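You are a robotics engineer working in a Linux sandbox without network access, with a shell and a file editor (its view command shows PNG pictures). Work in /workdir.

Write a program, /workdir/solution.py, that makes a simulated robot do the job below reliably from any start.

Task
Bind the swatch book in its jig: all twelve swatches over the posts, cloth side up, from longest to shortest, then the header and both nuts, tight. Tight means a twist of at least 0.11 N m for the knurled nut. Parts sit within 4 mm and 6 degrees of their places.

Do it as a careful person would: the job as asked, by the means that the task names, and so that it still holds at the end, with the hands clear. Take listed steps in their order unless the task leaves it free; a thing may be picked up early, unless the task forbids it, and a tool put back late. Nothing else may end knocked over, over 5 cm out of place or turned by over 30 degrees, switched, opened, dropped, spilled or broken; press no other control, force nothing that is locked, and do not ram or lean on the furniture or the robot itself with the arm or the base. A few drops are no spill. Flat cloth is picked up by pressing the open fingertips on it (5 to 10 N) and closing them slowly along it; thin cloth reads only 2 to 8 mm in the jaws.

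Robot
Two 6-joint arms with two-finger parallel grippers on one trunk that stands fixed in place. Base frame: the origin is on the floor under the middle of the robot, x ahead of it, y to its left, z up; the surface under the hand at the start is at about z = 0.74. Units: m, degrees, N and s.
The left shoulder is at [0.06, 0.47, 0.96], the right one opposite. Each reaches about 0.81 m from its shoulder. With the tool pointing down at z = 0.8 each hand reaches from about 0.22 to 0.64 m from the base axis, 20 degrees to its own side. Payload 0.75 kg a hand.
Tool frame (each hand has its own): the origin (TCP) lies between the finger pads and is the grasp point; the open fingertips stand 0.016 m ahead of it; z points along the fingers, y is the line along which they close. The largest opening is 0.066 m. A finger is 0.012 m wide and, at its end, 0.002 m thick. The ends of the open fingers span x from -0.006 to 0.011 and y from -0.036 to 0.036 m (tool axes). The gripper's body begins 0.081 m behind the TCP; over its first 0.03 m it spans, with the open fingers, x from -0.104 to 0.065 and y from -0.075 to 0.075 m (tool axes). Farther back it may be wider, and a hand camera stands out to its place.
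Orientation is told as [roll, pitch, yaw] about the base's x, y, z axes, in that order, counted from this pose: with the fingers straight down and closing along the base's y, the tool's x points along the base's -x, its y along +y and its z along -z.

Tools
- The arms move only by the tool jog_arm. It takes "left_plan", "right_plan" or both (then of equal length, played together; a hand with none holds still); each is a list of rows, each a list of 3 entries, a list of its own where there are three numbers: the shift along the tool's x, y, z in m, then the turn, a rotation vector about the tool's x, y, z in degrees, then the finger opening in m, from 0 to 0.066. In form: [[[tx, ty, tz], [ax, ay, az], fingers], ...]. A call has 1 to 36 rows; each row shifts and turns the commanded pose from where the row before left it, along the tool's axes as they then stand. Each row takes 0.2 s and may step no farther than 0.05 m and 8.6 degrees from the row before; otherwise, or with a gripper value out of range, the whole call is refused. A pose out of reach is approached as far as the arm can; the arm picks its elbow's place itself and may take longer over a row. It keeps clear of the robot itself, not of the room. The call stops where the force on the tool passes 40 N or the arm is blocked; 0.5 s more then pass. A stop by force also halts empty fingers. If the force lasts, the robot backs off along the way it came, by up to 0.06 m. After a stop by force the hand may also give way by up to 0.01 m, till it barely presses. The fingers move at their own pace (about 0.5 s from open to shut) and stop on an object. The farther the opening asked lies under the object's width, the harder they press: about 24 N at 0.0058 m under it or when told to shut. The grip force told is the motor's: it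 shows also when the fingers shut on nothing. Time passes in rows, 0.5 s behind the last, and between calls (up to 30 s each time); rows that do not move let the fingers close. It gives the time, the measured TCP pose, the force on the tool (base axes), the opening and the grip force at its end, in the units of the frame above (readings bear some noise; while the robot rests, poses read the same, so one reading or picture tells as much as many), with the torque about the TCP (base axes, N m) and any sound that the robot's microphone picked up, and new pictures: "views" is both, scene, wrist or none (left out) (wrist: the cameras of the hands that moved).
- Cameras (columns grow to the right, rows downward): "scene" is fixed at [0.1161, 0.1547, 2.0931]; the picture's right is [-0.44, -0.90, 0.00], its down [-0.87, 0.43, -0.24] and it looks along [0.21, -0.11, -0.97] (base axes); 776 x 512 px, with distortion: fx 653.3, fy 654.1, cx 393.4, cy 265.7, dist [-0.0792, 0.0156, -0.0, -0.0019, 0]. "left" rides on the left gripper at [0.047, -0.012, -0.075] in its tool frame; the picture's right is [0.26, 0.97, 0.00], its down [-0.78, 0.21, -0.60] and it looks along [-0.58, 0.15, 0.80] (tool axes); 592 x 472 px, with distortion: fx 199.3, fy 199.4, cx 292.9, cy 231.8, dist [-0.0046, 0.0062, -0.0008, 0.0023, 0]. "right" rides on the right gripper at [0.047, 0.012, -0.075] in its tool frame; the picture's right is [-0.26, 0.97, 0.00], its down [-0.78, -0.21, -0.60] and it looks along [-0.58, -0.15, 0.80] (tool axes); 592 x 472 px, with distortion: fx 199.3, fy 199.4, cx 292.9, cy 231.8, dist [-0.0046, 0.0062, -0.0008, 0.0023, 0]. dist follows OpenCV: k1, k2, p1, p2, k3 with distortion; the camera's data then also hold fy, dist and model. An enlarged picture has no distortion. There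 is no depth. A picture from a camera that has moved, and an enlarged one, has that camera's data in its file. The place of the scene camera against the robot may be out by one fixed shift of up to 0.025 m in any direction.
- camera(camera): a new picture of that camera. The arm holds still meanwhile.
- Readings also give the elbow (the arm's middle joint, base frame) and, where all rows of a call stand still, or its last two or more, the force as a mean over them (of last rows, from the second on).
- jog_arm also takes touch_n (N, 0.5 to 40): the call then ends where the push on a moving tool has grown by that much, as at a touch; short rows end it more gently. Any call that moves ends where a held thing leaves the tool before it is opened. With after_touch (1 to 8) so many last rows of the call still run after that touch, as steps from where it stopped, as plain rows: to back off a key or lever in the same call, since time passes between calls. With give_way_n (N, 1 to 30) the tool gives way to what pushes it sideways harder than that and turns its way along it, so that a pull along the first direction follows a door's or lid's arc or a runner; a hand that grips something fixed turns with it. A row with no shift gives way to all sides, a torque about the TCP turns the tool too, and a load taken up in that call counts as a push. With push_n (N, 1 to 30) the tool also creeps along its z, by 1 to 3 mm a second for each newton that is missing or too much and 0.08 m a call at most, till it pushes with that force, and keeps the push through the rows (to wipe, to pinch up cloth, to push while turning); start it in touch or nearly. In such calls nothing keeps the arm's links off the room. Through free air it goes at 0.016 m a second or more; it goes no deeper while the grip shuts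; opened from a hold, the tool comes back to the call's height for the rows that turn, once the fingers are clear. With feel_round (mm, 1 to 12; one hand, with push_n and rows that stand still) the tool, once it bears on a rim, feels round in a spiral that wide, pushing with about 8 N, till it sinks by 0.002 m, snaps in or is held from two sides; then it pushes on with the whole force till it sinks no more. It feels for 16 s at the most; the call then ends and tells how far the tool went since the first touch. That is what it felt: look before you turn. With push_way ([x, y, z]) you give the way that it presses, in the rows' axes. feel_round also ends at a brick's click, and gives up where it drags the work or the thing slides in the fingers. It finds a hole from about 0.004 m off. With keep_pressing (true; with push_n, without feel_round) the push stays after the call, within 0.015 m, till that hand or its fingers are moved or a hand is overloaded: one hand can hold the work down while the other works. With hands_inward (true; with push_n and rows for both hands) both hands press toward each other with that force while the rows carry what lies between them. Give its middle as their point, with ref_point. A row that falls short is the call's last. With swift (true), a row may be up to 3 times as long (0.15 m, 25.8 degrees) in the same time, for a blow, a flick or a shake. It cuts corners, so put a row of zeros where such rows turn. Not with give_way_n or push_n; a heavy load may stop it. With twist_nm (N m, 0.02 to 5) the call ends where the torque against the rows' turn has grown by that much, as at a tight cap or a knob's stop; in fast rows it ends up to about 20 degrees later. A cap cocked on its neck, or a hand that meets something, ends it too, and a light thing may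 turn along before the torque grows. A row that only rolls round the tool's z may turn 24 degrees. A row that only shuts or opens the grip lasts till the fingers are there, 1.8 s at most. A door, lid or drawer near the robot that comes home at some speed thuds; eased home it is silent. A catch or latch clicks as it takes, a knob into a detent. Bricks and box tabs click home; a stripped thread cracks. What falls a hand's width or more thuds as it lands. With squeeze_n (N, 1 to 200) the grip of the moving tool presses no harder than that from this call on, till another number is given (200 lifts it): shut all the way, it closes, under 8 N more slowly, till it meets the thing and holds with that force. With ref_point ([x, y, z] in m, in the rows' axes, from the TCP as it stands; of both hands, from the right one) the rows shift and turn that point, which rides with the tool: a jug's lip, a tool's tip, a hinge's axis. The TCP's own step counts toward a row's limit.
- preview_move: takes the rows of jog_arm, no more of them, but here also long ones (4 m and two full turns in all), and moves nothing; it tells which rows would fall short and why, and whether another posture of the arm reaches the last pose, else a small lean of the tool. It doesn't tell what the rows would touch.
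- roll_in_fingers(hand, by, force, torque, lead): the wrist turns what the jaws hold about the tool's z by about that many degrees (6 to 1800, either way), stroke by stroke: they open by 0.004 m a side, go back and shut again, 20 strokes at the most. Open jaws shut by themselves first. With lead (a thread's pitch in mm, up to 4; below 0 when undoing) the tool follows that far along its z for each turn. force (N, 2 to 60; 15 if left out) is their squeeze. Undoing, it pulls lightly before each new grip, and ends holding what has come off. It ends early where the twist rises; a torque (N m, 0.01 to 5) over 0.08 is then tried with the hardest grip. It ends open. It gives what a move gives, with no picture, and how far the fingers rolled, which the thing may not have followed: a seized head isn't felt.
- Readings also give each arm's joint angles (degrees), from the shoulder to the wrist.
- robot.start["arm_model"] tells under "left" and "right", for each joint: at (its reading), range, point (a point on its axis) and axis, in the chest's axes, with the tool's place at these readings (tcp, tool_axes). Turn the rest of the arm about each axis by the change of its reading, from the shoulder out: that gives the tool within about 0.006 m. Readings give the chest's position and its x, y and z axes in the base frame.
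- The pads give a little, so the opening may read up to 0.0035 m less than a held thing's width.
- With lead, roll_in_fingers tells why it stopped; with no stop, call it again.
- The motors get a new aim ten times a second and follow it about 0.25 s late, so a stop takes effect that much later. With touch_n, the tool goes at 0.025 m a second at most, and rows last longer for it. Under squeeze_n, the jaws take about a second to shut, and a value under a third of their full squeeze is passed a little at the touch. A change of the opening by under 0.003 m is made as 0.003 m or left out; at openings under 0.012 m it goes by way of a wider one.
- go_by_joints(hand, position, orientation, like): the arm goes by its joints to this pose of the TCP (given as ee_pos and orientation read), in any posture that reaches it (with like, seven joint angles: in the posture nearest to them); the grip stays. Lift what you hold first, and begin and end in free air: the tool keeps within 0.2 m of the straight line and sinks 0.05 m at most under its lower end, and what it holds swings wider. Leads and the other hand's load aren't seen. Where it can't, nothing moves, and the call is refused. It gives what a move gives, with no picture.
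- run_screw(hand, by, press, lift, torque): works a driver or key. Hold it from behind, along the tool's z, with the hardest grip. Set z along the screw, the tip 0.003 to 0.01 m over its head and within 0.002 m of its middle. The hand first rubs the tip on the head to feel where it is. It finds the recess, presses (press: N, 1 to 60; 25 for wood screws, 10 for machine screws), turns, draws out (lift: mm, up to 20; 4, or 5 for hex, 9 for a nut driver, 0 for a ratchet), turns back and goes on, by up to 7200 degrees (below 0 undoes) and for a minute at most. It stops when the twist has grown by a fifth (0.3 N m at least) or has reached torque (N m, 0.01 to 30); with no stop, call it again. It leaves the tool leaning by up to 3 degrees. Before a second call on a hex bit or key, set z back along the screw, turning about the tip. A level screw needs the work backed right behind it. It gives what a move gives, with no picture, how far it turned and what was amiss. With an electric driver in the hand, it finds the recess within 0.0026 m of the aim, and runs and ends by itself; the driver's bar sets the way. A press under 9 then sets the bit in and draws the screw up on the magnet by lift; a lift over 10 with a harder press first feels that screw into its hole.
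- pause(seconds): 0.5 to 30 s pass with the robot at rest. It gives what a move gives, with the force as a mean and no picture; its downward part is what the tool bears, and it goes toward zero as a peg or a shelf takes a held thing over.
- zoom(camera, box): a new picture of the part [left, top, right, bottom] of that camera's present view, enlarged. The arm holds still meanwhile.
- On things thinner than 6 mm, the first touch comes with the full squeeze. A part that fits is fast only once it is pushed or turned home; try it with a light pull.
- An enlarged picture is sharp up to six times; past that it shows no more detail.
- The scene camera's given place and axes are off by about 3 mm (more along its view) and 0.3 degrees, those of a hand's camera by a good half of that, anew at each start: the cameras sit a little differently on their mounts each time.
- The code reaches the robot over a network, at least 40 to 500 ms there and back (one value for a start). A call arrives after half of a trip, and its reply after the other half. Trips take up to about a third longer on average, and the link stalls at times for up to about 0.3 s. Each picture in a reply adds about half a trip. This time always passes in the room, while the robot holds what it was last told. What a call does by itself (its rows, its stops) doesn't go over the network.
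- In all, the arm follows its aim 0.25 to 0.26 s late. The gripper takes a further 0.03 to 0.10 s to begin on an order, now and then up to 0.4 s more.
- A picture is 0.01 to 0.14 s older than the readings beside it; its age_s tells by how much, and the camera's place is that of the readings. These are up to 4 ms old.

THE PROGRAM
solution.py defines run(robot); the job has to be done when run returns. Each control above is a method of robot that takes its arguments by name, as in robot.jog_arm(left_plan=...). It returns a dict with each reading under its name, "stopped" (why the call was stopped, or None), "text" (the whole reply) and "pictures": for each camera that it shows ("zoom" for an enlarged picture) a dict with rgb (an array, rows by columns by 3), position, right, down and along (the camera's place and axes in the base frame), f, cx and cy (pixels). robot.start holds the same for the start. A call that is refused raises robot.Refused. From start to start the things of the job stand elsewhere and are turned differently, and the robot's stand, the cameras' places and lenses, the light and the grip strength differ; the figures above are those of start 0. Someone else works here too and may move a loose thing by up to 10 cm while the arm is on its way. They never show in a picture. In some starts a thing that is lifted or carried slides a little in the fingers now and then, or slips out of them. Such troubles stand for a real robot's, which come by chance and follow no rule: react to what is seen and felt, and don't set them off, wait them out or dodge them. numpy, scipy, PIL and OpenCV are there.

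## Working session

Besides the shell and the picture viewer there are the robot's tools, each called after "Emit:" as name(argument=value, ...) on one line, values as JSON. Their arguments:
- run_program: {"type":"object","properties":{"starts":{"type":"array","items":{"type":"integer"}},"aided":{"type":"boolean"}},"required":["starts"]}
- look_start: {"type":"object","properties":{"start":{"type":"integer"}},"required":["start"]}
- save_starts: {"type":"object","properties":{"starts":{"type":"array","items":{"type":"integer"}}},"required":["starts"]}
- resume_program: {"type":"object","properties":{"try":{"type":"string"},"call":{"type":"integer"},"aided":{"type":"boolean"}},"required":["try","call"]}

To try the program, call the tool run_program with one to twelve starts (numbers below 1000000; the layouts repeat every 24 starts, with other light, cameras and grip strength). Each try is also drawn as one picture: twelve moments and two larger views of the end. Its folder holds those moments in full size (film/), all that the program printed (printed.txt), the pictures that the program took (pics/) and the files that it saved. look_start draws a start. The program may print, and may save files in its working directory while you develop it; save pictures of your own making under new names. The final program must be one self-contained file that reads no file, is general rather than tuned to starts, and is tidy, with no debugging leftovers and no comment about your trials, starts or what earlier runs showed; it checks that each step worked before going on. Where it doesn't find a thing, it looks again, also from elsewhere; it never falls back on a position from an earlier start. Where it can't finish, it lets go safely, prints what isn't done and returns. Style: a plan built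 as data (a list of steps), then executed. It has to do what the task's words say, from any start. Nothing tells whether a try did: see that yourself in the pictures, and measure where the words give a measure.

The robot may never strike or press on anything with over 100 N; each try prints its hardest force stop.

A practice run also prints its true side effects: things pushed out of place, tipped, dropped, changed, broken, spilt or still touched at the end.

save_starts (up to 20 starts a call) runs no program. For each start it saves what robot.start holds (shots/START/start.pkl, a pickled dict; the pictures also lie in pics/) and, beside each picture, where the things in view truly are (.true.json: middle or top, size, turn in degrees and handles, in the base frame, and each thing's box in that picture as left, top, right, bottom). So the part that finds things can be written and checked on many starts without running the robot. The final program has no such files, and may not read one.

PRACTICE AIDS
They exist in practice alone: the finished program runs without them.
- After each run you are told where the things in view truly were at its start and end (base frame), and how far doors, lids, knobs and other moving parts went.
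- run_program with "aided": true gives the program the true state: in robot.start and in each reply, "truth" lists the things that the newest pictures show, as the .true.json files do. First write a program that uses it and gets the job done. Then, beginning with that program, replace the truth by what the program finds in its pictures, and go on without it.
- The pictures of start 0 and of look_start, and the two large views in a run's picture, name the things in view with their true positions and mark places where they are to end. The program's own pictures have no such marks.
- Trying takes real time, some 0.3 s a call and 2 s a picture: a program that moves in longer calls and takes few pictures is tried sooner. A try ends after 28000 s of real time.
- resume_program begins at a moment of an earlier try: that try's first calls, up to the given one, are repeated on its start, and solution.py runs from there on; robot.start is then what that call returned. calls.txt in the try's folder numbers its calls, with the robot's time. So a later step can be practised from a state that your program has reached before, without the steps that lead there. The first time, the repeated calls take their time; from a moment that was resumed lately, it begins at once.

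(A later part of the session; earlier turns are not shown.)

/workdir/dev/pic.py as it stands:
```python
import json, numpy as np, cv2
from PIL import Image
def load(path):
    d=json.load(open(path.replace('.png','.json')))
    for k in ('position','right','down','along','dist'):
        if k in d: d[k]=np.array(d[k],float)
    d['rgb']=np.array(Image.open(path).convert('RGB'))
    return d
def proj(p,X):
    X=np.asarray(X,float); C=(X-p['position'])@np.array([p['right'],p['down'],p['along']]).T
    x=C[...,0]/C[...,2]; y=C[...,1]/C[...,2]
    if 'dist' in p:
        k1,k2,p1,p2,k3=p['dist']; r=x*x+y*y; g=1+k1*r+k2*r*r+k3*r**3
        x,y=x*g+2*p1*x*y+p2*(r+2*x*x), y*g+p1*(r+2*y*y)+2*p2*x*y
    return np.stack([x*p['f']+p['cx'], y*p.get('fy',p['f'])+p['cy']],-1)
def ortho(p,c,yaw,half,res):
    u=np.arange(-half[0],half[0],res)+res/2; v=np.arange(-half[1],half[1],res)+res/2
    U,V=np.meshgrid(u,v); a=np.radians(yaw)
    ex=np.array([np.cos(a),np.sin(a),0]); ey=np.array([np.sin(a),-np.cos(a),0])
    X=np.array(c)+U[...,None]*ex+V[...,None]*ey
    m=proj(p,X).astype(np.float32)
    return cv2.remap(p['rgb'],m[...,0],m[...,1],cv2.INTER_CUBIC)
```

View /workdir/runs/052_start335/film.png

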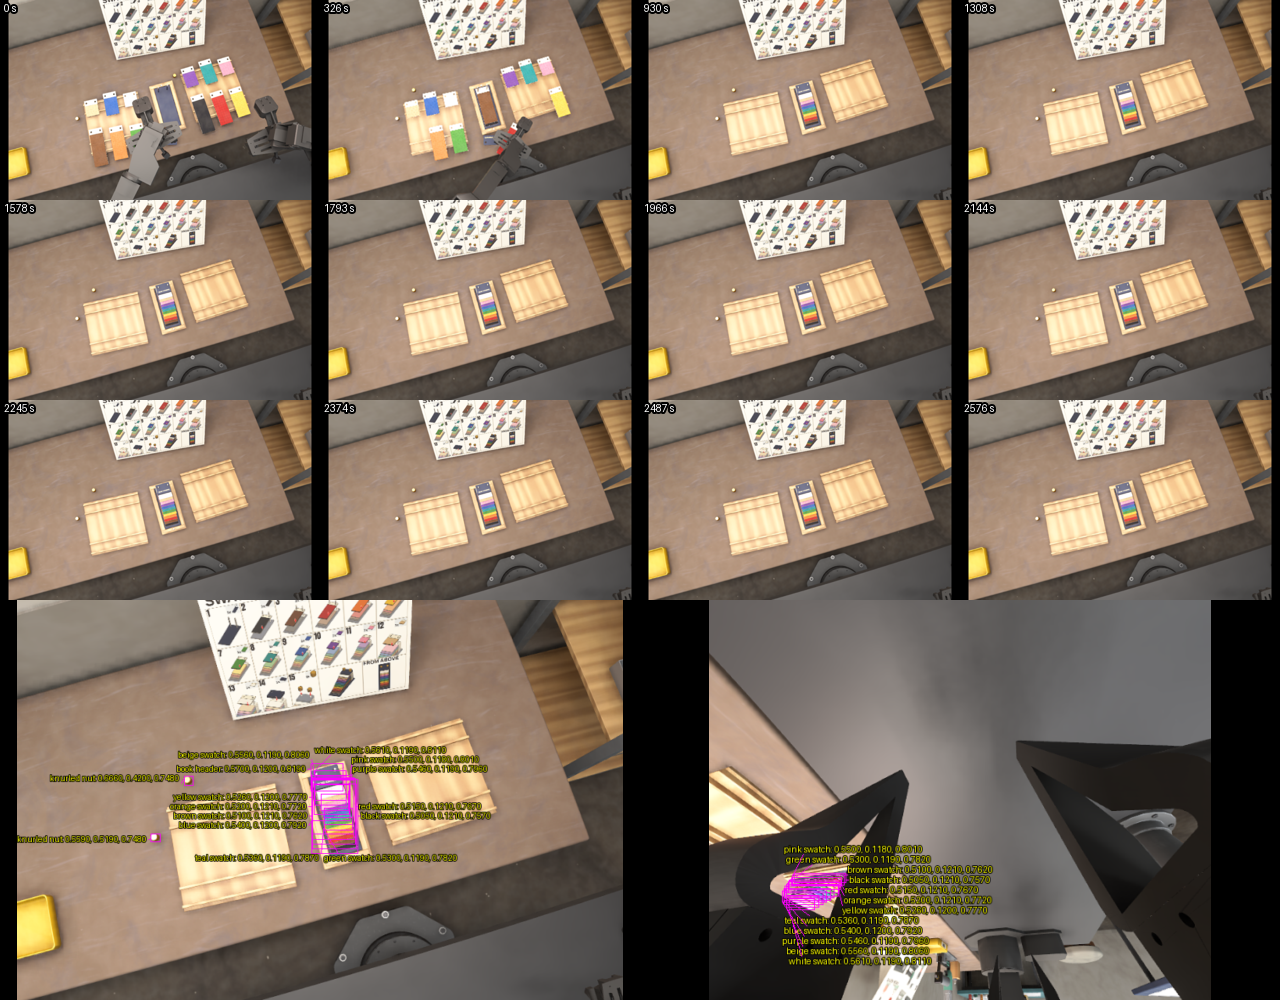

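```bash
cd /workdir && cat src/g_route.py src/j_job.py
```

```text
# ---------------------------------------------------------------- which hand takes a part, and how

RELAY_COST = 2.5
CLEARANCES = [(0.008, 0.0), (0.005, 1.0), (0.003, 3.0), (0.0015, 6.0), (0.0, 10.0)]      # around the hand, and what each costs
NUT_OPENING = 0.029
NUT_GAPS = [(0.0062, 0.0062), (0.0062, 0.024), (0.0062, 0.043), (0.004, 0.004), (0.004, 0.02), (0.004, 0.045)]
FINGER_LENGTH, FLARE_LENGTH, TIP_THICK = 0.09, 0.06, 0.0025
FLARE_WIDE, FLARE_IN, FLARE_OUT = 0.36, 0.11, 0.42                          # how a finger grows from its tip
HAND_BODY = [((-0.022, -0.075, -0.117), (0.017, 0.075, -0.090)),            # rail
             ((-0.037, -0.040, -0.117), (0.028, 0.040, -0.100)),
             ((-0.110, -0.022, -0.153), (-0.037, 0.022, -0.105)),           # unused camera
             ((-0.032, -0.032, -0.210), (0.032, 0.032, -0.125))]            # wrist


@dataclass
class Leg:
    """One carry: the arm, its hand's pose in the part's frame, and where the part is set down if not on the posts."""
    part: Part
    arm: Arm
    hold: np.ndarray          # while the part is carried
    cost: float
    grasp: np.ndarray = None  # as the fingers close: a nut may be taken from any side, and off their middle
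    opening: float = OPEN
    sink: float = 0.0         # how much deeper than that the fingers take a nut, in case it slides
    stop: np.ndarray = None


def body_boxes(arm):
    y = arm.told_mount[1, 3]
    return np.array(HAND_BODY + [((0.03, y - 0.014, -0.115), (0.062, y + 0.014, -0.086))])


def box_points(low, high):
    grid = np.stack(np.meshgrid(*[np.linspace(a, b, int((b - a) / 0.014) + 2) for a, b in zip(low, high)]), -1).reshape(-1, 3)
    return grid[(grid[:, 0] == low[0]) | (grid[:, 0] == high[0]) | (grid[:, 2] == high[2])]


def finger_points(opening):
    depth = np.r_[0:0.02:0.003, 0.02:FINGER_LENGTH:0.01]
    flare = np.minimum(depth, FLARE_LENGTH)
    section = [(-1, 0, FLARE_IN), (1, 0, FLARE_IN)] + [(x, TIP_THICK, FLARE_OUT) for x in (-0.7, 0, 0.7)]
    return np.vstack([np.c_[x * (TIP_HALF + FLARE_WIDE * flare), side * (opening / 2 + y + slope * flare), -depth]
                      for side in (-1, 1) for x, y, slope in section])


def distance_from_hand(arm, points, jaws):
    """For points in the hand's frame; negative inside it. The fingers count at all openings between those in jaws."""
    outside = [np.maximum(low - points, points - high) for low, high in body_boxes(arm)]
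    if jaws:
        x, y, z = np.moveaxis(points, -1, 0)
        flare = np.clip(-z, 0, FLARE_LENGTH)
        sideways = np.maximum(min(jaws) / 2 + FLARE_IN * flare - abs(y), abs(y) - max(jaws) / 2 - TIP_THICK - FLARE_OUT * flare)
        outside.append(np.stack([abs(x) - TIP_HALF - FLARE_WIDE * flare, sideways, np.maximum(z, -FINGER_LENGTH - z)], -1))
    return np.min([np.linalg.norm(np.maximum(d, 0), axis=-1) + np.minimum(d.max(-1), 0) for d in outside], axis=0)


def widened(heights, radius):
    return cv2.dilate(heights, cv2.getStructuringElement(cv2.MORPH_ELLIPSE, (2 * round(radius / CELL) + 1,) * 2))


class Room:
    """The heights around a part, and how closely a hand has to pass them."""

    def __init__(self, arms, table, part, in_its_turn=False, without=None):
        self.table, self.heights = table, table.heights(part, in_its_turn, without)
        self.rest = None if part.T is None else table.resting(part)
        self.wider = [widened(self.heights, clearance) for clearance, _ in CLEARANCES]
        self.posts = apply(table.posts, [(0, y, -down) for y in (-HOLE_Y, HOLE_Y) for down in np.arange(POST_RADIUS, 0.07, 0.004)])
        self.bodies = {arm: np.vstack([box_points(*box) for box in body_boxes(arm)]) for arm in arms}

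    def crowding(self, arm, poses, jaws=()):
        """What the nearness of things costs at each pose, with the fingers at the openings in jaws or left out."""
        poses = poses.reshape(-1, 4, 4)
        spare = distance_from_hand(arm, (self.posts - poses[:, None, :3, 3]) @ poses[:, :3, :3], jaws).min(1, initial=1) - POST_RADIUS
        costs = np.where(spare > -0.002, 6 * np.maximum(1 - spare / 0.008, 0) ** 2, np.inf)
        T, body = poses[costs < np.inf], self.bodies[arm]
        points = np.vstack([body] + [finger_points(opening) for opening in jaws]) @ T[:, :3, :3].transpose(0, 2, 1) + T[:, None, :3, 3]
        at, cost = cells(points), np.full(len(T), np.inf)
        for (clearance, price), heights in zip(CLEARANCES[::-1], self.wider[::-1]):
            least = np.where(np.arange(points.shape[1]) < len(body), 0.001 + 0.6 * clearance, -0.002)
            cost[np.all(points[..., 2] > heights[at] + least, axis=1)] = price
        costs[costs < np.inf] += cost
        return costs


def strain(arm, T, rise=0.012):
    """What it costs to work with the hand at one or many poses and that much higher; infinite beyond its reach."""
    span, (slope, bend) = arm.outstretch(T), arm.slopes(T)
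    stretch = np.maximum(np.linalg.norm(span, axis=-1), np.linalg.norm(span + rise * UP, axis=-1))
    spare, ahead = slope - arm.lowest_slope, ahead_of_trunk(T) - arm.errors[6]
    excesses = (stretch - 0.55) / 0.04, (4 * DEG - spare) / (2 * DEG), 2 - bend / (12 * DEG), 2 - ahead / 0.01
    cost = sum(np.maximum(excess, 0) ** 2 for excess in excesses)
    return np.where((stretch > STRETCH - 0.002) | (spare < 0.7 * DEG) | (bend < 12 * DEG) | (ahead < -0.01), np.inf, cost)


def about_upright(angles):
    return np.array([level(0, 0, 0, angle) for angle in angles])


def crosswise(hold):
    return abs(hold[1, 1]) < 0.5


def width_in(part, hold):
    return part.length if part.kind == "nut" or crosswise(hold) else WIDTH


def jaws_for(part, hold):
    """How wide the fingers are as they come down beside a part, and as they hold it."""
    return NUT_OPENING if part.kind == "nut" else min(width_in(part, hold) + 0.014, OPEN), width_in(part, hold)


def holds_of(part, anywhere=False):
    """Ways to hold a part, with their costs: flat ones by their sides, the fingertips level with their underside."""
    if part.kind == "nut":
        return [(shift(z=higher - 0.008 + 0.003 * lean) @ pointing(lean) @ shift(z=0.0015), (lean / (25 * DEG) - 1) ** 2 + 800 * higher)
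                for higher in (0, 0.002) for lean in np.arange(6, 58, 3) * DEG]
    balance = part.middle()[0]
    places = HEAD - part.length + np.arange(0.008, part.length, 0.01) if anywhere else balance + np.array([0, 0.02, -0.02, -0.013])
    places = [(x, 0, 0) for x in places if HEAD - part.length + 0.007 < x < -0.008]
    places += [(balance, side, swing) for side in ((0, -90, 90) if part.kind == "header" else (0,))
               for swing in ((-12, -6, 6, 12) if anywhere else (0,)) if side or swing]
    return [(shift(x, 0, TIP_HALF * abs(np.sin(lean)) - part.thick) @ pointing(lean, (side + swing) * DEG),
             (lean / (32 * DEG)) ** 2 + 20 * abs(x - balance) + abs(side) / 60 + abs(swing) / 2.5)
            for x, side, swing in places for lean in np.arange(-30, 46, 5) * DEG]


def toppled_holds(quarters, leans, yaws):
    """Ways to hold a nut that has toppled that far: by its flanks, or by its ends."""
    return [(shift(*FOOT / 2) @ pitched(-90 * DEG * quarters) @ pointing(lean * DEG, yaw * DEG) @ shift(z=0.003), 0.0)
            for lean in leans for yaw in yaws]


def grasps_for(arm, part, hold):
    """Sets of grasps that become this hold as the fingers shut: their poses, the opening, and what each costs."""
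    if part.toppled():
        lying = part.toppled() == 1
        swings = (np.arange(-24, 25, 6) if lying else np.arange(0, 360, 6)) * DEG
        around = np.array([inv(part.T) @ nut_at(part.T, part.toppled(), swing) for swing in swings])
        yield around @ hold, NUT_OPENING, lying * (swings / (10 * DEG)) ** 2
    elif part.kind == "nut":
        swings = np.arange(-90, 91, 3) * DEG
        around = about_upright(swings + arm.azimuth(part.T) - heading(part.T)) @ hold
        for near, far in NUT_GAPS:
            for aside in {(far - near) / 2, (near - far) / 2}:
                yield around @ shift(y=aside), part.length + near + far, (swings / (60 * DEG)) ** 2 + 70 * abs(aside) + 700 * (0.0062 - near)
    else:
        yield hold[None], jaws_for(part, hold)[0], 0.0


def first_legs(arms, room, part, holds=None):
    """For each hand and hold, the best way to take the part from where it lies."""
    legs, blocked = [], widened(room.heights, NUT_RADIUS - 0.002) > room.rest[2, 3] - part.thick + 0.003
    for arm in arms:
        for hold, cost in holds or holds_of(part):
            best = Leg(part, arm, hold, np.inf)
            cost += 5 * max(1 - min(room.table.beneath(part, hold).values(), default=1) / 0.006, 0)
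            for grasps, opening, extra in grasps_for(arm, part, hold):
                poses = room.rest @ grasps
                costs = cost + extra + strain(arm, poses)
                if part.kind == "nut" and opening > NUT_OPENING + 0.002:
                    costs[blocked[cells(poses[:, :3, 3])]] = np.inf
                hopeful = costs < best.cost
                if hopeful.any():
                    costs[hopeful] += room.crowding(arm, poses[hopeful], (opening, width_in(part, hold)))
                k = np.argmin(costs)
                if costs[k] < best.cost and arm.posture(poses[k]) is not None:
                    best = Leg(part, arm, hold, costs[k], grasps[k], opening)
            legs.append(sunk(best, room) if part.kind == "nut" and not holds and best.cost < np.inf else best)
    return legs


def sunk(leg, room):
    """The leg with the deepest grasp that does not cost much more."""
    sinks = np.array([0.0035, 0.002, 0])
    poses = np.array([shift(z=-sink) for sink in sinks]) @ room.rest @ leg.grasp
    costs = strain(leg.arm, poses) + room.crowding(leg.arm, poses, (leg.opening, leg.part.length))
    k = np.argmax(costs < costs[-1] + 1.5)
    return replace(leg, sink=sinks[k]) if leg.arm.posture(poses[k]) is not None else leg


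def stroke_of(arm, seat, hold):
    """How far to either side of the line from its shoulder a hand can swing round a nut on its post."""
    swings = np.arange(0, 61, 2) * DEG
    poses = shift(*seat[:3, 3] + 0.008 * UP) @ about_upright(arm.azimuth(seat) + swings) @ hold
    possible = (strain(arm, poses, 0.02) < np.inf) & (arm.slopes(poses)[1] > 28 * DEG)
    return swings[np.cumprod(possible) > 0].max(initial=0)


def final_legs(arms, table, room, part):
    """For each hand and hold, what it costs to bring the part down over the posts."""
    seat, legs = table.seat(part), []
    for arm in arms:
        for hold, cost in holds_of(part):
            lean = tilt(hold @ pointing(0, heading(hold)).T)
            if part.kind == "nut":
                stroke = stroke_of(arm, seat, hold)
                cost += 4 * (1 - stroke / (60 * DEG)) if stroke > 25 * DEG and lean < 40 * DEG else np.inf
            else:
                low = shift(z=0.004) @ seat @ hold
                cost += strain(arm, low, POST_TOP + part.thick + 0.008 - seat[2, 3]) + 2 * room.crowding(arm, low)[0]
                cost = cost if cost < np.inf and lean < 42 * DEG and not crosswise(hold) and arm.posture(low) is not None else np.inf
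            legs.append(Leg(part, arm, hold, cost))
    return legs


def cheapest(legs):
    return min(legs, key=lambda leg: leg.cost)


def free_stops(table, room, part, margin):
    """Places where a part can be set down: on bare table, or on the ribs that another swatch has left."""
    outline = part.footprint()
    core = outline * 4 if part.kind == "nut" else part.middle() + 0.55 * (outline - part.middle())
    crowded = widened(room.heights, margin)
    middles = np.mgrid[0.2:0.72:0.008, -0.38:0.56:0.02, 0:1:1j].reshape(3, -1).T
    for yaw in np.arange(-180, 180, 30 if part.kind == "nut" else 15) * DEG:
        T = level(0, 0, TABLE + part.thick, yaw) @ shift(*-part.middle())
        free = middles[np.all(crowded[cells(middles[:, None] + apply(T, outline))] < TABLE + 0.001, axis=1)]
        for middle in free[np.all(table.top[cells(free[:, None] + apply(T, core))], axis=1)]:
            yield shift(*middle) @ T
    for middle in table.slots if part.kind == "swatch" else []:
        for yaw in np.array([0, -15, 15, 180, 165, 195]) * DEG:
            T = middle @ level(0, 0, 0, yaw) @ shift(*-part.middle())
            if np.all(crowded[cells(apply(T, outline))] < RIBS + 0.0015):
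                yield T


def best_relay(part, stops, firsts, seconds, rooms, limit=np.inf):
    """The first leg to the stop that suits one of the firsts and one of the seconds best, if that costs under limit."""
    stops = np.array(stops).reshape(-1, 4, 4)
    firsts, seconds = (sorted((leg for leg in legs if leg.cost < np.inf), key=lambda leg: leg.cost)[:45] for legs in (firsts, seconds))
    if not (firsts and seconds and len(stops)):
        return None
    round_one = part.kind == "nut" and tilt(stops[0]) < DEG
    facing = {arm: stops @ about_upright(arm.azimuth(stops) - heading(stops)) if round_one else stops for arm in {leg.arm for leg in seconds}}
    walk = 2 * np.linalg.norm(stops[:, :2, 3] - part.T[:2, 3], axis=1)
    put = np.array([leg.cost + walk + strain(leg.arm, stops @ leg.hold) for leg in firsts])
    take = np.array([leg.cost + strain(leg.arm, facing[leg.arm] @ leg.hold) for leg in seconds])

    def first_that_fits(legs, costs, room, place, limit):
        best = None
        for i in np.argsort(costs)[:8]:
            if costs[i] < limit:
                T = place(legs[i].arm) @ legs[i].hold
                cost = costs[i] + room.crowding(legs[i].arm, T, jaws_for(part, legs[i].hold))[0]
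                if cost < limit and legs[i].arm.posture(T) is not None:
                    best, limit = legs[i], cost
        return best, limit
    relay, bounds = None, put.min(0) + take.min(0)
    for k in np.argsort(bounds)[:400]:
        if bounds[k] >= limit - 0.1:
            break
        first, cost = first_that_fits(firsts, put[:, k], rooms[0], lambda arm: stops[k], limit - take[:, k].min())
        second, more = first_that_fits(seconds, take[:, k], rooms[1], lambda arm: facing[arm][k], limit - cost) if first else (None, 0)
        if second:
            relay, limit = replace(first, cost=cost + more, stop=stops[k]), cost + more
            relay.then = second  # debug
    return relay


def way_upright(arms, table, room, part):
    """A leg that turns a toppled nut a quarter turn nearer to upright, or else puts it where that can be done."""
    def righting(quarters):
        return toppled_holds(quarters, (50, 52, 54), [0]) + toppled_holds(quarters, (-36, -38, -40), [180])

    def any_way(quarters):
        return toppled_holds(quarters, (-10, 0, 10, 20, 30, 40, 48, 56), (0, 90, 180, 270))
    now, stops = part.toppled(), list(free_stops(table, room, part, 0.02))
    for holds, after, next_holds in ((righting, now - 1, righting), (righting, now - 1, any_way), (any_way, now, righting)):
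        seconds = [Leg(part, arm, hold, cost) for arm in arms for hold, cost in next_holds(after)]
        leg = best_relay(part, [nut_at(T, after) for T in stops], first_legs(arms, room, part, holds(now)),
                         seconds if after or next_holds is any_way else final_legs(arms, table, room, part), (room, room))
        if leg:
            return leg
    return None


def route(arms, table, part, without=None):
    """The first leg of the best way to the posts, straight there or by a stop; None if there is no way."""
    room = Room(arms, table, part, without=without)
    if part.toppled():
        return way_upright(arms, table, room, part)
    firsts, finals = first_legs(arms, room, part), final_legs(arms, table, room, part)
    direct = cheapest(replace(first, cost=first.cost + final.cost) for first, final in zip(firsts, finals))
    limit = np.inf if table.on_others(part) else direct.cost - RELAY_COST
    if part.kind != "nut" and (table.on_others(part) or cheapest(firsts).cost > RELAY_COST):
        firsts += first_legs(arms, room, part, holds_of(part, anywhere=True))
    if cheapest(firsts).cost + cheapest(finals).cost < limit:
        stops = list(free_stops(table, room, part, 0.02 if part.kind == "nut" else 0.006))
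        direct = best_relay(part, stops, firsts, finals, (room, room), limit) or direct
    return direct if direct.cost < np.inf else None


def way_aside(arms, table, part, away_from=None):
    """A leg that takes a part to an open place beside the line of the jig; None if there is none."""
    rooms = Room(arms, table, part), Room(arms, table, part, in_its_turn=True)
    if part.toppled():
        return way_upright(arms, table, rooms[0], part)
    stops = [T for T in free_stops(table, rooms[0], part, 0.02) if abs(T[1, 3] - table.posts[1, 3]) > 0.17 and T[0, 3] > 0.35
             and (away_from is None or np.linalg.norm(T[:2, 3] - away_from.T[:2, 3]) > 0.15)]
    firsts = first_legs(arms, rooms[0], part)
    return (best_relay(part, stops, firsts, final_legs(arms, table, rooms[1], part), rooms)
            or best_relay(part, stops, firsts, [Leg(part, arm, hold, cost) for arm in arms for hold, cost in holds_of(part)], rooms))


def gets_shut_in(arms, table, part):
    """Whether the growing stack would make a part much harder to take than it is now."""
    if np.linalg.norm(part.T[:2, 3] - table.posts[:2, 3]) > 0.2 or part.toppled():
        return part.toppled()
    now, later = (cheapest(first_legs(arms, Room(arms, table, part, turn), part)).cost for turn in (False, True))
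    return later > now + 1.5


def next_leg(arms, table, part):
    """The next carry that gets a part nearer to the posts; it may be one that clears another part out of its way."""
    leg = route(arms, table, part)
    others = [other for other in table.parts if other is not part and other.T is not None and not other.placed]
    others.sort(key=lambda other: np.linalg.norm(other.T[:2, 3] - part.T[:2, 3]) - 0.2 * (other.kind != "swatch"))
    limit = np.inf if leg is None else leg.cost - 3 * RELAY_COST
    for other in others[:6] if limit > 0 else []:
        freed = route(arms, table, part, without=other)
        clearing = way_aside(arms, table, other, away_from=part) if freed and freed.cost < limit else None
        if clearing and freed.cost + clearing.cost / 2 < limit:
            return clearing
    leg = leg or way_aside(arms, table, part, away_from=part)
    if leg is None:
        raise Trouble("no hand can bring %s to the posts" % part.name)
    return leg


# ---------------------------------------------------------------- the job

class Job:
    """The robot's two arms and its table; each method is a step, which raises Trouble if it did not work."""

    def __init__(self, robot):
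        self.arms = [Arm(robot, name) for name in ("left", "right")]
        self.table = Table(robot)
        self.working = None       # the arm that is not parked
        self.upset = False        # whether the last step went wrong
        self.stack_seen = True    # whether the stack has been looked at since then

    def use(self, arm):
        """Parks the other arm, so that this one has the table to itself."""
        if self.working not in (None, arm):
            travel(self.working, park_pose(self.working))
        self.working = arm
        return arm

    def clear_the_view(self):
        for arm in self.arms:
            arm.swing_to(arm.posture(park_pose(arm)))

    def survey(self):
        self.use(None)
        self.table.survey()

    def calibrate(self, arm):
        calibrate(self.use(arm), self.table)

    def leg_at_posts(self, part):
        leg = cheapest(final_legs(self.arms, self.table, Room(self.arms, self.table, part), part))
        self.use(leg.arm)
        return replace(leg, grasp=leg.hold)

    def look_at_posts(self, part):
        """Looks whether a part is on the posts already; tells whether it is."""
        table, leg = self.table, self.leg_at_posts(part)
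        arm, seat = leg.arm, table.seat(part)
        if part.kind == "nut":
            seat = level(*seat[:3, 3], arm.azimuth(seat))
        arm.opening = OPEN
        travel(arm, arm.pulled_in(raised(seat @ leg.hold, POST_TOP + 0.025)))
        if part.kind != "nut":
            return look_at_stack(arm, table, part, table.posts)
        part.to_go = RUN_DOWN
        part.placed = gap_under(arm, table, part) is not None
        return part.placed

    def find(self, part):
        """Looks for a part from above, on the posts, and with each hand, till its place is known."""
        if part.T is None:
            self.survey()
        if part.T is not None and part.missed_at is not None and lies_at(part, part.T, part.missed_at):
            part.T = part.missed_at = None
        if all(other.placed for other in self.table.under(part)) and (part.T is None or self.table.over_posts(part)):
            self.look_at_posts(part)
        for arm in self.arms:
            if part.T is None:
                look_around(self.use(arm), self.table, part)
        if part.T is None:
            raise Trouble("%s is not to be found" % part.name)

    def carry(self, leg):
        note("== LEG", leg.part.name, leg.arm.name, "cost %.1f" % leg.cost, "lean %.0f" % (np.arccos(-leg.hold[2, 2]) / DEG), show(leg.part.T), "STOP " + show(leg.stop) if leg.stop is not None else "")
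        self.use(leg.arm)
        if not take(self.table, leg):
            return
        if leg.stop is not None:
            set_down(leg.arm, self.table, leg.stop)
        elif leg.part.kind == "nut":
            start_nut(leg.arm, self.table)
        else:
            thread(leg.arm, self.table)

    def free_small_parts(self):
        """Takes nuts and header aside if the stack would later be in the way of the hand that fetches them."""
        arms, table = self.arms, self.table
        for _ in range(6):
            legs = (way_aside(arms, table, part) for part in table.nuts + [table.header] if part.T is not None and gets_shut_in(arms, table, part))
            leg = next(filter(None, legs), None)
            if leg is None:
                return
            self.carry(leg)

    def check_stack(self, top):
        top.placed = False
        self.stack_seen = self.look_at_posts(top)
        if not self.stack_seen:
            top.T = None

    def put_on(self, part):
        """Brings a part onto the posts, after any that belongs under it and has come off."""
        for _ in range(12):
            due = next((other for other in self.table.under(part) + [part] if not other.placed), None)
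            if due is None:
                return
            self.find(due)
            if due.placed:
                continue
            if self.table.caught(due):
                ease_home(self.table, self.leg_at_posts(due))
            elif not self.stack_seen and due.kind != "nut" and self.table.under(due) and not self.table.on_others(due):
                self.check_stack(self.table.under(due)[-1])
            else:
                self.carry(next_leg(self.arms, self.table, due))
        raise Trouble("%s does not get home" % part.name)

    def screw_down(self, nut):
        self.put_on(nut)
        leg = self.leg_at_posts(nut)
        run_down(leg.arm, self.table, nut, leg.hold)

    def tighten(self, nut):
        if not nut.placed or nut.to_go > 0.0005:
            self.screw_down(nut)
        leg = self.leg_at_posts(nut)
        tighten(leg.arm, self.table, nut, leg.hold)

    def check_book(self):
        self.use(None)
        wrong = self.table.out_of_order()
        if wrong:
            raise Trouble("not to be seen in the stack: " + ", ".join(part.name for part in wrong))

    def withdraw(self):
        """Empties the working hand and parks it."""
        if self.working is not None:
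            empty_hand(self.working, self.table)
        self.use(None)

    def start_afresh(self):
        self.withdraw()
        self.table.survey()
        self.upset = self.stack_seen = False


@dataclass
class Step:
    what: str
    action: callable
    args: tuple = ()
    vital: bool = True        # whether the later steps depend on it


def make_plan(job):
    table = job.table
    plan = [Step("take the arms out of the camera's view", job.clear_the_view), Step("find the parts", job.survey)]
    plan += [Step("locate the %s hand" % arm.name, job.calibrate, (arm,)) for arm in job.arms]
    plan += [Step("look the table over", job.survey), Step("clear the ground round the jig", job.free_small_parts, vital=False)]
    plan += [Step("put %s over the posts" % part.name, job.put_on, (part,)) for part in table.swatches + [table.header]]
    for nut in table.nuts:
        plan += [Step("screw %s down" % nut.name, job.screw_down, (nut,), vital=False),
                 Step("tighten %s" % nut.name, job.tighten, (nut,), vital=False)]
    plan += [Step("retighten %s" % nut.name, job.tighten, (nut,), vital=False) for nut in table.nuts]
    return plan + [Step("check the book", job.check_book)]


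def attempt(job, step, tries=5):
    """Does a step; after a mishap, starts afresh from what the table then shows. Tells whether it worked."""
    for _ in range(tries):
        try:
            if job.upset:
                job.start_afresh()
            note("==== STEP", step.what, _)
            step.action(*step.args)
            return True
        except Exception as trouble:
            job.upset = True
            print("Trouble with the step '%s': %s" % (step.what, trouble))
            note("!!!!", traceback.format_exc(limit=-3) if not isinstance(trouble, Trouble) else repr(trouble))
    return False


def run(robot):
    job = Job(robot)
    plan, undone = make_plan(job), []
    for index, step in enumerate(plan):
        if not attempt(job, step):
            undone += plan[index:] if step.vital else [step]
            if step.vital:
                break
    attempt(job, Step("take the hands clear", job.withdraw), 3)
    print("Not done: " + "; ".join(step.what for step in undone) if undone else "The book is bound.")
```

```bash
cd /workdir && cat dev/replay.py | head -70; ls runs/052_start335 | head; ls runs/052_start335/pics | wc -l; head -5 runs/052_start335/calls.txt | cut -c1-300; nproc
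```

```text
import sys, glob, json, pickle
sys.path.insert(0,'/workdir/dev')
from pic import load
from sol import *
np.set_printoptions(precision=2, suppress=True, linewidth=200)
class Fake:
    """replays the pictures of a run in order"""
    def __init__(s, run, first=1):
        s.fs=[f for f in sorted(glob.glob(run+'/pics/*.png')) if int(f.split('/')[-1].split('_')[0])>=first]; s.fs.sort(key=lambda f:int(f.split('/')[-1].split('_')[0]))
    def camera(s,camera): return {'pictures':{camera:load(s.fs.pop(0))}}
    def zoom(s,camera,box): return {'pictures':{'zoom':load(s.fs.pop(0))}}
def truth(s):
    return json.load(open(f'/workdir/shots/{s%24}/pics/000_scene.true.json'))['things']
def true_pose(t):
    T=level(*t['centre'][:2],t['foot_top_z'][1],np.radians(t['yaw']+90))
    return T if 'nut' in t['name'] else T@shift(t['size'][1]/2-.012)
SURVEYS=sorted(glob.glob('/workdir/runs/01[01]_start*'))
def num(run): return int(run.split('start')[1].split('/')[0])
def save(img,name='/tmp/m.png',scale=1):
    img=np.clip(img,0,255).astype(np.uint8)
    if scale!=1: img=cv2.resize(img,None,fx=scale,fy=scale,interpolation=cv2.INTER_AREA if scale<1 else cv2.INTER_CUBIC)
    cv2.imwrite(name,img[...,::-1] if img.ndim==3 else img)
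def grid(ims,cols):
    h=max(i.shape[0] for i in ims); w=max(i.shape[1] for i in ims)
    out=np.zeros((h*((len(ims)+cols-1)//cols),w*cols,3),np.float32)
    for k,i in enumerate(ims):
        if i.ndim==2: i=np.repeat(i[...,None],3,2)
        out[k//cols*h:k//cols*h+i.shape[0],k%cols*w:k%cols*w+i.shape[1]]=i
    return out
calls.txt
film
film.png
pics
printed.txt
solution.py
1726
1 2.0 s go_by_joints
2 4.2 s go_by_joints
3 4.5 s camera
4 5.2 s zoom
5 5.8 s zoom
2
```

```bash
cd /workdir && cat src/c_arm.py
```

```text
# ---------------------------------------------------------------- an arm

JOINTS = [0, 1, 3, 4, 5, 6]
FINGERTIPS = shift(0.0025, 0, 0.016)          # in the frame of the robot's TCP
TIP_HALF = 0.0049
STRAIGHT, STRETCH = 0.606, 0.594              # from shoulder to wrist: the most there is, and the most in use
LEAST_BEND = 11 * DEG                         # of the wrist, which cannot be moved through straight
CALIBRATION_DOUBT = np.r_[np.array([0.7, 1, 1, 3, 3, 3]) * DEG,      # joint offsets
                          [0.02, 0.02, 0.01], [0.4 * DEG] * 3,       # base
                          [0.001, 0.001, 0.002], [0.2 * DEG] * 3,    # hand
                          [1.5 * DEG] * 5]                           # sag for each metre of lever
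MOUNT_DOUBT = [0.002] * 3 + [0.25 * DEG] * 3
# A joint sticks till its command is this far ahead, going the negative or the positive way.
LEAD = np.array([[-0.12, -0.3, -0.9, -0.25, -0.35, -0.2], [0.12, -0.3, 0.0, 0.2, 0.25, 0.1]]) * DEG
LEAD_DOUBT = np.array([0.08, 0.35, 0.25, 0.12, 0.15, 0.1]) * DEG
LIFT_LEAD = 3.6 * DEG                         # more for the shoulder going up, for each metre of lever
JITTER = np.array([0.0008] * 3 + [0.12 * DEG] * 3)                   # with which a command is carried out


def finger_edges(opening):
    edges = []
    for side in (-1, 1):
        near, far = np.array([TIP_HALF, side * opening / 2, 0]), np.array([-TIP_HALF, side * opening / 2, 0])
        inner, outer = np.array([-0.38, side * 0.11, -1]), np.array([0.19, side * 0.47, -1])
        back = near + (0, side * 0.00247, 0)
        edges += [line(near + 0.15 * (far - near), near + 0.85 * (far - near), (0, -side, 0), 10),
                  line(far + 0.002 * inner, far + 0.02 * inner, (0, -side, 0), 12),
                  line(back + 0.002 * outer, back + 0.02 * outer, (1, 0, 0), 12)]
    return np.vstack(edges)


def finger_corners(opening, side):
    y = opening / 2
    corners = [(TIP_HALF, y, 0), (-TIP_HALF, y, 0), (TIP_HALF, y + 0.0025, 0),
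               (-0.028, y + 0.0066, -0.06), (0.0163, y + 0.031, -0.06), (0.027, y + 0.0066, -0.06)]
    return np.array(corners) * (1, side, 1)


def ahead_of_trunk(T):
    """How much nearer to the robot's trunk a hand at the height of the table could come."""
    forward, reversed_by = T[..., 0, 2], np.maximum(T[..., 0, 0], 0)
    return T[..., 0, 3] - 0.241 - 0.018 * T[..., 0, 1] ** 2 - forward * (0.095 + 0.2 * (forward > 0) * reversed_by)


class Arm:
    """One arm: where its fingertips truly are, and how to get them somewhere in spite of friction."""

    def __init__(self, robot, name):
        self.robot, self.name = robot, name
        self.side = 1 if name == "left" else -1
        model, chest = robot.start["arm_model"][name], np.array(robot.start["chest position"])
        self.zero = np.array(model["at"])[JOINTS] * DEG
        self.limits = np.array(model["range"])[JOINTS] * DEG
        self.points = np.array(model["point"])[JOINTS] + chest
        self.axes = unit(np.array(model["axis"])[JOINTS])
        self.home = frame(Rotation.from_matrix(np.array(model["tool_axes"]).T).as_matrix(), model["tcp"] + chest)
        self.wrist = apply(inv(self.home @ FINGERTIPS), self.points[4])
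        self.errors = np.zeros(len(CALIBRATION_DOUBT))
        self.lens = View(robot.start["pictures"][name])
        self.told_mount = inv(self.home @ FINGERTIPS) @ self.lens.T
        self.mount = self.told_mount
        self.opening = OPEN
        self.held = self.load = None          # the part in the fingers, and its pose in the hand's frame
        self.taken_at = self.taken_from = None          # the hand's pose and the part's, as it took that part
        self.read(robot.start)
        self.command, self.in_step = self.tcp, False          # after a stop, the command is only roughly known
        self.way = np.zeros(6)
        self.lead, self.lead_doubt = LEAD.ravel().copy(), np.diag(np.tile(LEAD_DOUBT, 2) ** 2)

    # ---- kinematics

    def chain(self, q):
        """The TCP as the motors would tell it, and its Jacobian."""
        R, p, axes, points = np.eye(3), np.zeros(3), [], []
        for axis, point, angle in zip(self.axes, self.points, q - self.zero):
            axes.append(R @ axis)
            points.append(R @ point + p)
            R = R @ turn(axis * angle)
            p = points[-1] - R @ point
        T = frame(R, p) @ self.home
        return T, np.c_[np.cross(axes, T[:3, 3] - points), axes].T

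    def hand(self, q, errors=None):
        """The true pose of the fingertips at these joint readings."""
        e = self.errors if errors is None else errors
        lever = self.chain(q)[1][2]
        sag = [0, e[18] * lever[1] + e[19] * lever[2], e[20] * lever[2], e[21] * lever[3], e[22] * lever[4], 0]
        base = nudge(shift(*self.points[1]), e[6:12]) @ shift(*-self.points[1])
        return nudge(base @ self.chain(q + e[:6] + sag)[0] @ FINGERTIPS, e[12:18])

    def joints_for_tcp(self, T, q):
        for _ in range(30):
            here, J = self.chain(q)
            miss = np.r_[T[:3, 3] - here[:3, 3], turn_of(T @ inv(here))]
            if abs(miss).max() < 2e-6:
                return q
            step = np.linalg.solve(J.T @ J + 1e-7 * np.eye(6), J.T @ miss)
            q = q + step * min(1.0, 0.3 / abs(step).max())
        raise Trouble("a pose is out of reach")

    def joints_for(self, T, q):
        for _ in range(3):
            q = self.joints_for_tcp(T @ inv(self.hand(q)) @ self.chain(q)[0], q)
        return q

    def outstretch(self, T):
        """The line from the shoulder to the wrist for a pose of the hand."""
        return T[..., :3, :3] @ self.wrist + T[..., :3, 3] - self.points[1] - self.errors[6:9]

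    def slopes(self, T):
        """How steeply the upper arm rises, and how far the wrist is bent, for a pose of the hand."""
        span = self.outstretch(T)
        length = np.linalg.norm(span, axis=-1)
        rise, fold = np.arcsin(span[..., 2] / length), np.arccos(np.minimum(length / STRAIGHT, 1))
        forearm = unit(span * (1, 1, 0)) * np.cos(rise - fold)[..., None] + UP * np.sin(rise - fold)[..., None]
        bend = np.arccos(np.clip((forearm * T[..., :3, 2]).sum(-1), -1, 1))
        return rise + fold, np.where(T[..., 2, 2] < forearm[..., 2] + 0.3 * bend, bend, 0)

    @property
    def lowest_slope(self):
        return self.slopes(self.hand(np.array([35 * DEG, self.limits[1, 1], 40 * DEG, 0, 25 * DEG, 0])))[0]

    def azimuth(self, T):
        """The direction from the shoulder to a place."""
        return np.arctan2(T[..., 1, 3] - self.points[1, 1], T[..., 0, 3] - self.points[1, 0])

    def allowed(self, q):
        margin = np.array([3, 0, 22, 3, 3, 4]) * DEG
        return bool(np.all((q > self.limits[:, 0] + margin) & (q < self.limits[:, 1] - margin)) and q[4] > 4 * DEG)

    def posture(self, T):
        """Joint readings that put the hand there, elbow up; None if there are none."""
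        span = self.outstretch(T)
        if np.linalg.norm(span) > STRETCH or np.hypot(*span[:2]) < 0.15:
            return None
        azimuth = np.arctan2(span[1], span[0])
        q = np.array([-self.side * azimuth, 20 * DEG, 90 * DEG, 0, 60 * DEG, -self.side * wrap(azimuth - heading(T))])
        try:
            q = self.joints_for(T, q)
        except Trouble:
            return None
        q[5] = wrap(q[5])
        told = self.chain(q)[0] @ FINGERTIPS
        return q if self.allowed(q) and (told[2, 3] > TABLE + 0.1 or ahead_of_trunk(told) > 0.004) else None

    def pulled_in(self, T, spare=0.002, bend=LEAST_BEND):
        """The pose, drawn toward the shoulder as far as the reach demands, and turned down to keep the wrist bent."""
        for _ in range(8):
            span = self.outstretch(T)
            excess = np.hypot(*span[:2]) - np.sqrt((STRETCH - spare) ** 2 - span[2] ** 2)
            T = shift(*(-max(excess, 0) * unit(span[:2]))) @ T
            lack = bend - self.slopes(T)[1]
            if lack < 0.2 * DEG:
                break
            T = frame(turn(0.7 * lack * unit(np.cross(UP, span))) @ T[:3, :3], T[:3, 3])
        return T

    # ---- readings

    def read(self, reply):
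        self.reply = reply
        R = Rotation.from_euler("xyz", reply[self.name + "_orientation"], degrees=True).as_matrix() @ DOWN
        self.tcp = frame(R, reply[self.name + "_ee_pos"])
        self.width = reply[self.name + "_gripper_width"]
        q = np.array(reply[self.name + "_joint angles"])[JOINTS] * DEG
        here, J = self.chain(q)
        weigh = np.diag([1e4] * 3 + [1e3] * 3) ** 2
        miss = np.r_[self.tcp[:3, 3] - here[:3, 3], turn_of(self.tcp @ inv(here))]
        self.q = q + np.linalg.solve(J.T @ weigh @ J + 1e6 * np.eye(6), J.T @ weigh @ miss)

    @property
    def pose(self):
        return self.hand(self.q) @ inv(self.chain(self.q)[0]) @ self.tcp

    def look(self, points=None, T=np.eye(4)):
        """A picture from the hand's camera; enlarged around the points, if any are given."""
        if points is None:
            view = View(self.robot.camera(camera=self.name)["pictures"][self.name])
        else:
            self.lens.T = self.pose @ self.mount
            view = enlarged(self.robot, self.name, self.lens, apply(T, points))
        told = view.T @ inv(self.told_mount) @ inv(FINGERTIPS)
        view.hand = self.hand(self.q) @ inv(self.chain(self.q)[0]) @ told
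        view.T = view.hand @ self.mount
        for side in (-1, 1):
            view.cover(finger_corners(self.width, side), view.hand, margin=2 + view.focal[0] / 200)
        return view

    # ---- motion

    def swing_to(self, q):
        """A free move by the joints, which also makes the commanded pose known."""
        goal = self.chain(q + self.lead_at(q, np.zeros(6))[0])[0]
        angles = Rotation.from_matrix(goal[:3, :3] @ DOWN).as_euler("xyz", degrees=True)
        self.read(self.robot.go_by_joints(hand=self.name, position=goal[:3, 3].tolist(), orientation=angles.tolist(),
                                          like=np.insert(q / DEG, 2, 0).tolist()))
        self.command, self.in_step, self.way = goal, True, np.zeros(6)

    def leg(self, A, B, q, step):
        """Joint readings, a row apart, that take the hand from A to B with the wrist on a straight line."""
        start, end = apply(A, self.wrist), apply(B, self.wrist)
        yaw = wrap(heading(B) - heading(A))
        bend = min(self.slopes(A)[1], self.slopes(B)[1], 22 * DEG) - 2 * DEG
        for spin in (yaw, yaw - np.sign(yaw) * 2 * np.pi):
            rest = turn_of(inv(A) @ level(0, 0, 0, -spin) @ B)
            count = int(np.ceil(max(np.linalg.norm(B[:3, 3] - A[:3, 3]) / step, np.linalg.norm(end - start) / step,
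                                    np.hypot(spin, np.linalg.norm(rest)) / min(8 * DEG, step * 6), 1)))
            path = [q]
            for t in np.arange(1, count + 1) / count:
                R = turn((0, 0, t * spin)) @ A[:3, :3] @ turn(t * rest)
                T = frame(R, start + t * (end - start) - R @ self.wrist)
                path.append(self.joints_for(T if self.slopes(T)[1] > bend else self.pulled_in(T, bend=bend), path[-1]))
            if self.allowed(path[-1]) and max(abs(p[5]) for p in path) < self.limits[5, 1]:
                return path[1:]
        raise Trouble("the joints do not allow a move")

    def move(self, *poses, step=0.03, free=True, **options):
        """Takes the hand through the poses; free says that nothing should hold it back."""
        path, last = [], self.pose
        for T in poses:
            path += self.leg(last, T, path[-1] if path else self.q, step)
            last = T
        self.follow(path, free, **options)

    def lead_at(self, q, way):
        """How far the command has to be ahead of the joints, and how that rests on what was learnt."""
        share = np.c_[np.diag(1 - way), np.diag(1 + way)] / 2
        lead = share @ self.lead
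        lead[1] += share[1, 1] * LIFT_LEAD * self.chain(q)[1][2, 1]
        return lead, share

    def follow(self, path, free=True, **options):
        """Plays joint readings as rows, each led by the lag that friction and sag will cause."""
        stuck_at, before, way, aims = self.q, self.q, np.zeros(6), []
        for q in path:
            moving = abs(q - stuck_at) > 0.04 * DEG
            way, stuck_at = np.where(moving, np.sign(q - stuck_at), way), np.where(moving, q, stuck_at)
            aims.append(np.minimum(q + self.lead_at(q, way)[0], self.limits[:, 1] - 0.2 * DEG))
        self.play([self.chain(q)[0] for q in aims], **options)
        self.way = np.where(way == 0, self.way, way)
        if free and self.in_step:
            self.learn(aims[-1] - self.q, way, self.q - before, len(path) > 1)

    def learn(self, lag, way, travel, surely_moved):
        """Updates the leads from the joints that slid, or that should have and did not."""
        drift = np.tile(LEAD_DOUBT, 2) * (0.12 + 0.6 * abs(travel[1:5]).max())
        self.lead_doubt += np.diag(drift ** 2)
        expected, share = self.lead_at(self.q, way)
        surprise = lag - expected
        telling = (way != 0) & (surely_moved | (way * travel > 0.05 * DEG) | (way * surprise > 0))
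        spread = inv(self.chain(self.q)[1]) * JITTER
        noise = (spread @ spread.T + np.diag(LEAD_DOUBT / 4) ** 2)[np.ix_(telling, telling)]
        share = share[telling]
        gain = self.lead_doubt @ share.T @ inv(share @ self.lead_doubt @ share.T + noise)
        self.lead += gain @ surprise[telling]
        self.lead_doubt -= gain @ share @ self.lead_doubt

    def play(self, commands, **options):
        rows, aims = [], [self.command]
        for T in commands:
            d = gap(aims[-1], T)
            count = int(max(np.linalg.norm(d[:3]) / 0.048, np.linalg.norm(d[3:]) / (8.4 * DEG))) + 1
            for k in range(count):
                d = gap(aims[-1], T) / (count - k)
                rows.append([d[:3].tolist(), (d[3:] / DEG).tolist(), self.opening])
                aims.append(nudge(aims[-1], d))
        for first in range(0, len(rows), 36):
            self.read(self.robot.jog_arm(**{self.name + "_plan": rows[first:first + 36]}, **options))
            self.command = aims[min(first + 36, len(rows))]
            if self.reply["stopped"] or "out of reach" in self.reply["text"]:
                self.command, self.in_step = self.chain(self.q + self.lead_at(self.q, np.zeros(6))[0])[0], False
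                raise Stopped(self.reply["stopped"] or "a pose is out of reach")

    def grip(self, opening):
        self.opening = opening
        self.play([self.command])

    def creep(self, T, point=(0, 0, 0), free=True, stir=0.0):
        """A short move that brings a point riding with the hand to where it is at this pose, and stirs it there.

        The hand rather leans a little than turn back a stiff joint, which would land less exactly.
        """
        weigh = 1 / np.array([0.0002, 0.0002, 0.0005, 1.0 * DEG, 1.0 * DEG, 0.2 * DEG])
        ease = np.array([5, 1, 1, 5, 5, 5]) * DEG
        for _ in range(3):
            q = self.q
            for _ in range(2):
                here, (tcp, J) = self.hand(q) @ inv(self.hand(self.q)) @ self.pose, self.chain(q + self.errors[:6])
                J[:3] += np.cross(J[3:].T, apply(inv(here @ inv(FINGERTIPS)), apply(here, point)) @ tcp[:3, :3].T).T
                miss = np.r_[apply(T, point) - apply(here, point), turn_of(T @ inv(here))]
                q = q + np.linalg.lstsq(np.r_[weigh[:, None] * J, np.diag(1 / ease)], np.r_[weigh * miss, (self.q - q) / ease], rcond=None)[0]
            slight = ((q - self.q) * self.way < 0) & (abs(q - self.q) < np.array([0, 0.2, 0.5, 0, 0, 0]) * DEG)
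            ease = np.where(slight, 1e-6, ease)
        count = int(np.linalg.norm(apply(T, point) - apply(self.pose, point)) / 0.005) + 1
        path = [self.q + (q - self.q) * (k + 1) / count for k in range(count)]
        if stir:
            sway = np.linalg.pinv(J[:2] * (1, 0, 0, 0, 1, 0))
            path += [q + sway @ (np.cos(k * 0.8), np.sin(k * 0.8)) * stir * np.sin(np.pi * k / 24) for k in range(1, 25)]
        self.follow(path, free)

    def miss(self, T, point=(0, 0, 0)):
        return apply(self.pose, point) - apply(T, point)

    def settle(self, T, point=(0, 0, 0), across=0.001, height=0.002, tries=5):
        """Creeps till the point is at its place; tells whether it got there."""
        for attempt in range(tries + 1):
            miss = self.miss(T, point)
            askew = abs(turn_of(self.pose @ inv(T))[2]) * HOLE_Y
            note("   settle", attempt, mm(miss), mm(askew))
            if np.hypot(*miss[:2]) + askew < across and abs(miss[2]) < height:
                return True
            if attempt < tries:
                self.creep(T, point)
        return False


def enlarged(robot, camera, whole, points):
    """An enlarged picture of the part of a camera's view that holds the points."""
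    uv = whole.project(points)
    size = np.array([whole.width, whole.height], float)
    low, high = np.clip(uv.min(0), 0, size), np.clip(uv.max(0), 0, size)
    half = size / 2 * np.clip(((high - low) / size).max(), 1 / 6, 0.98)
    middle = np.clip((low + high) / 2, half, size - half)
    box = [int(v) for v in np.r_[middle - half, middle + half]]
    return View(robot.zoom(camera=camera, box=box)["pictures"]["zoom"])
```

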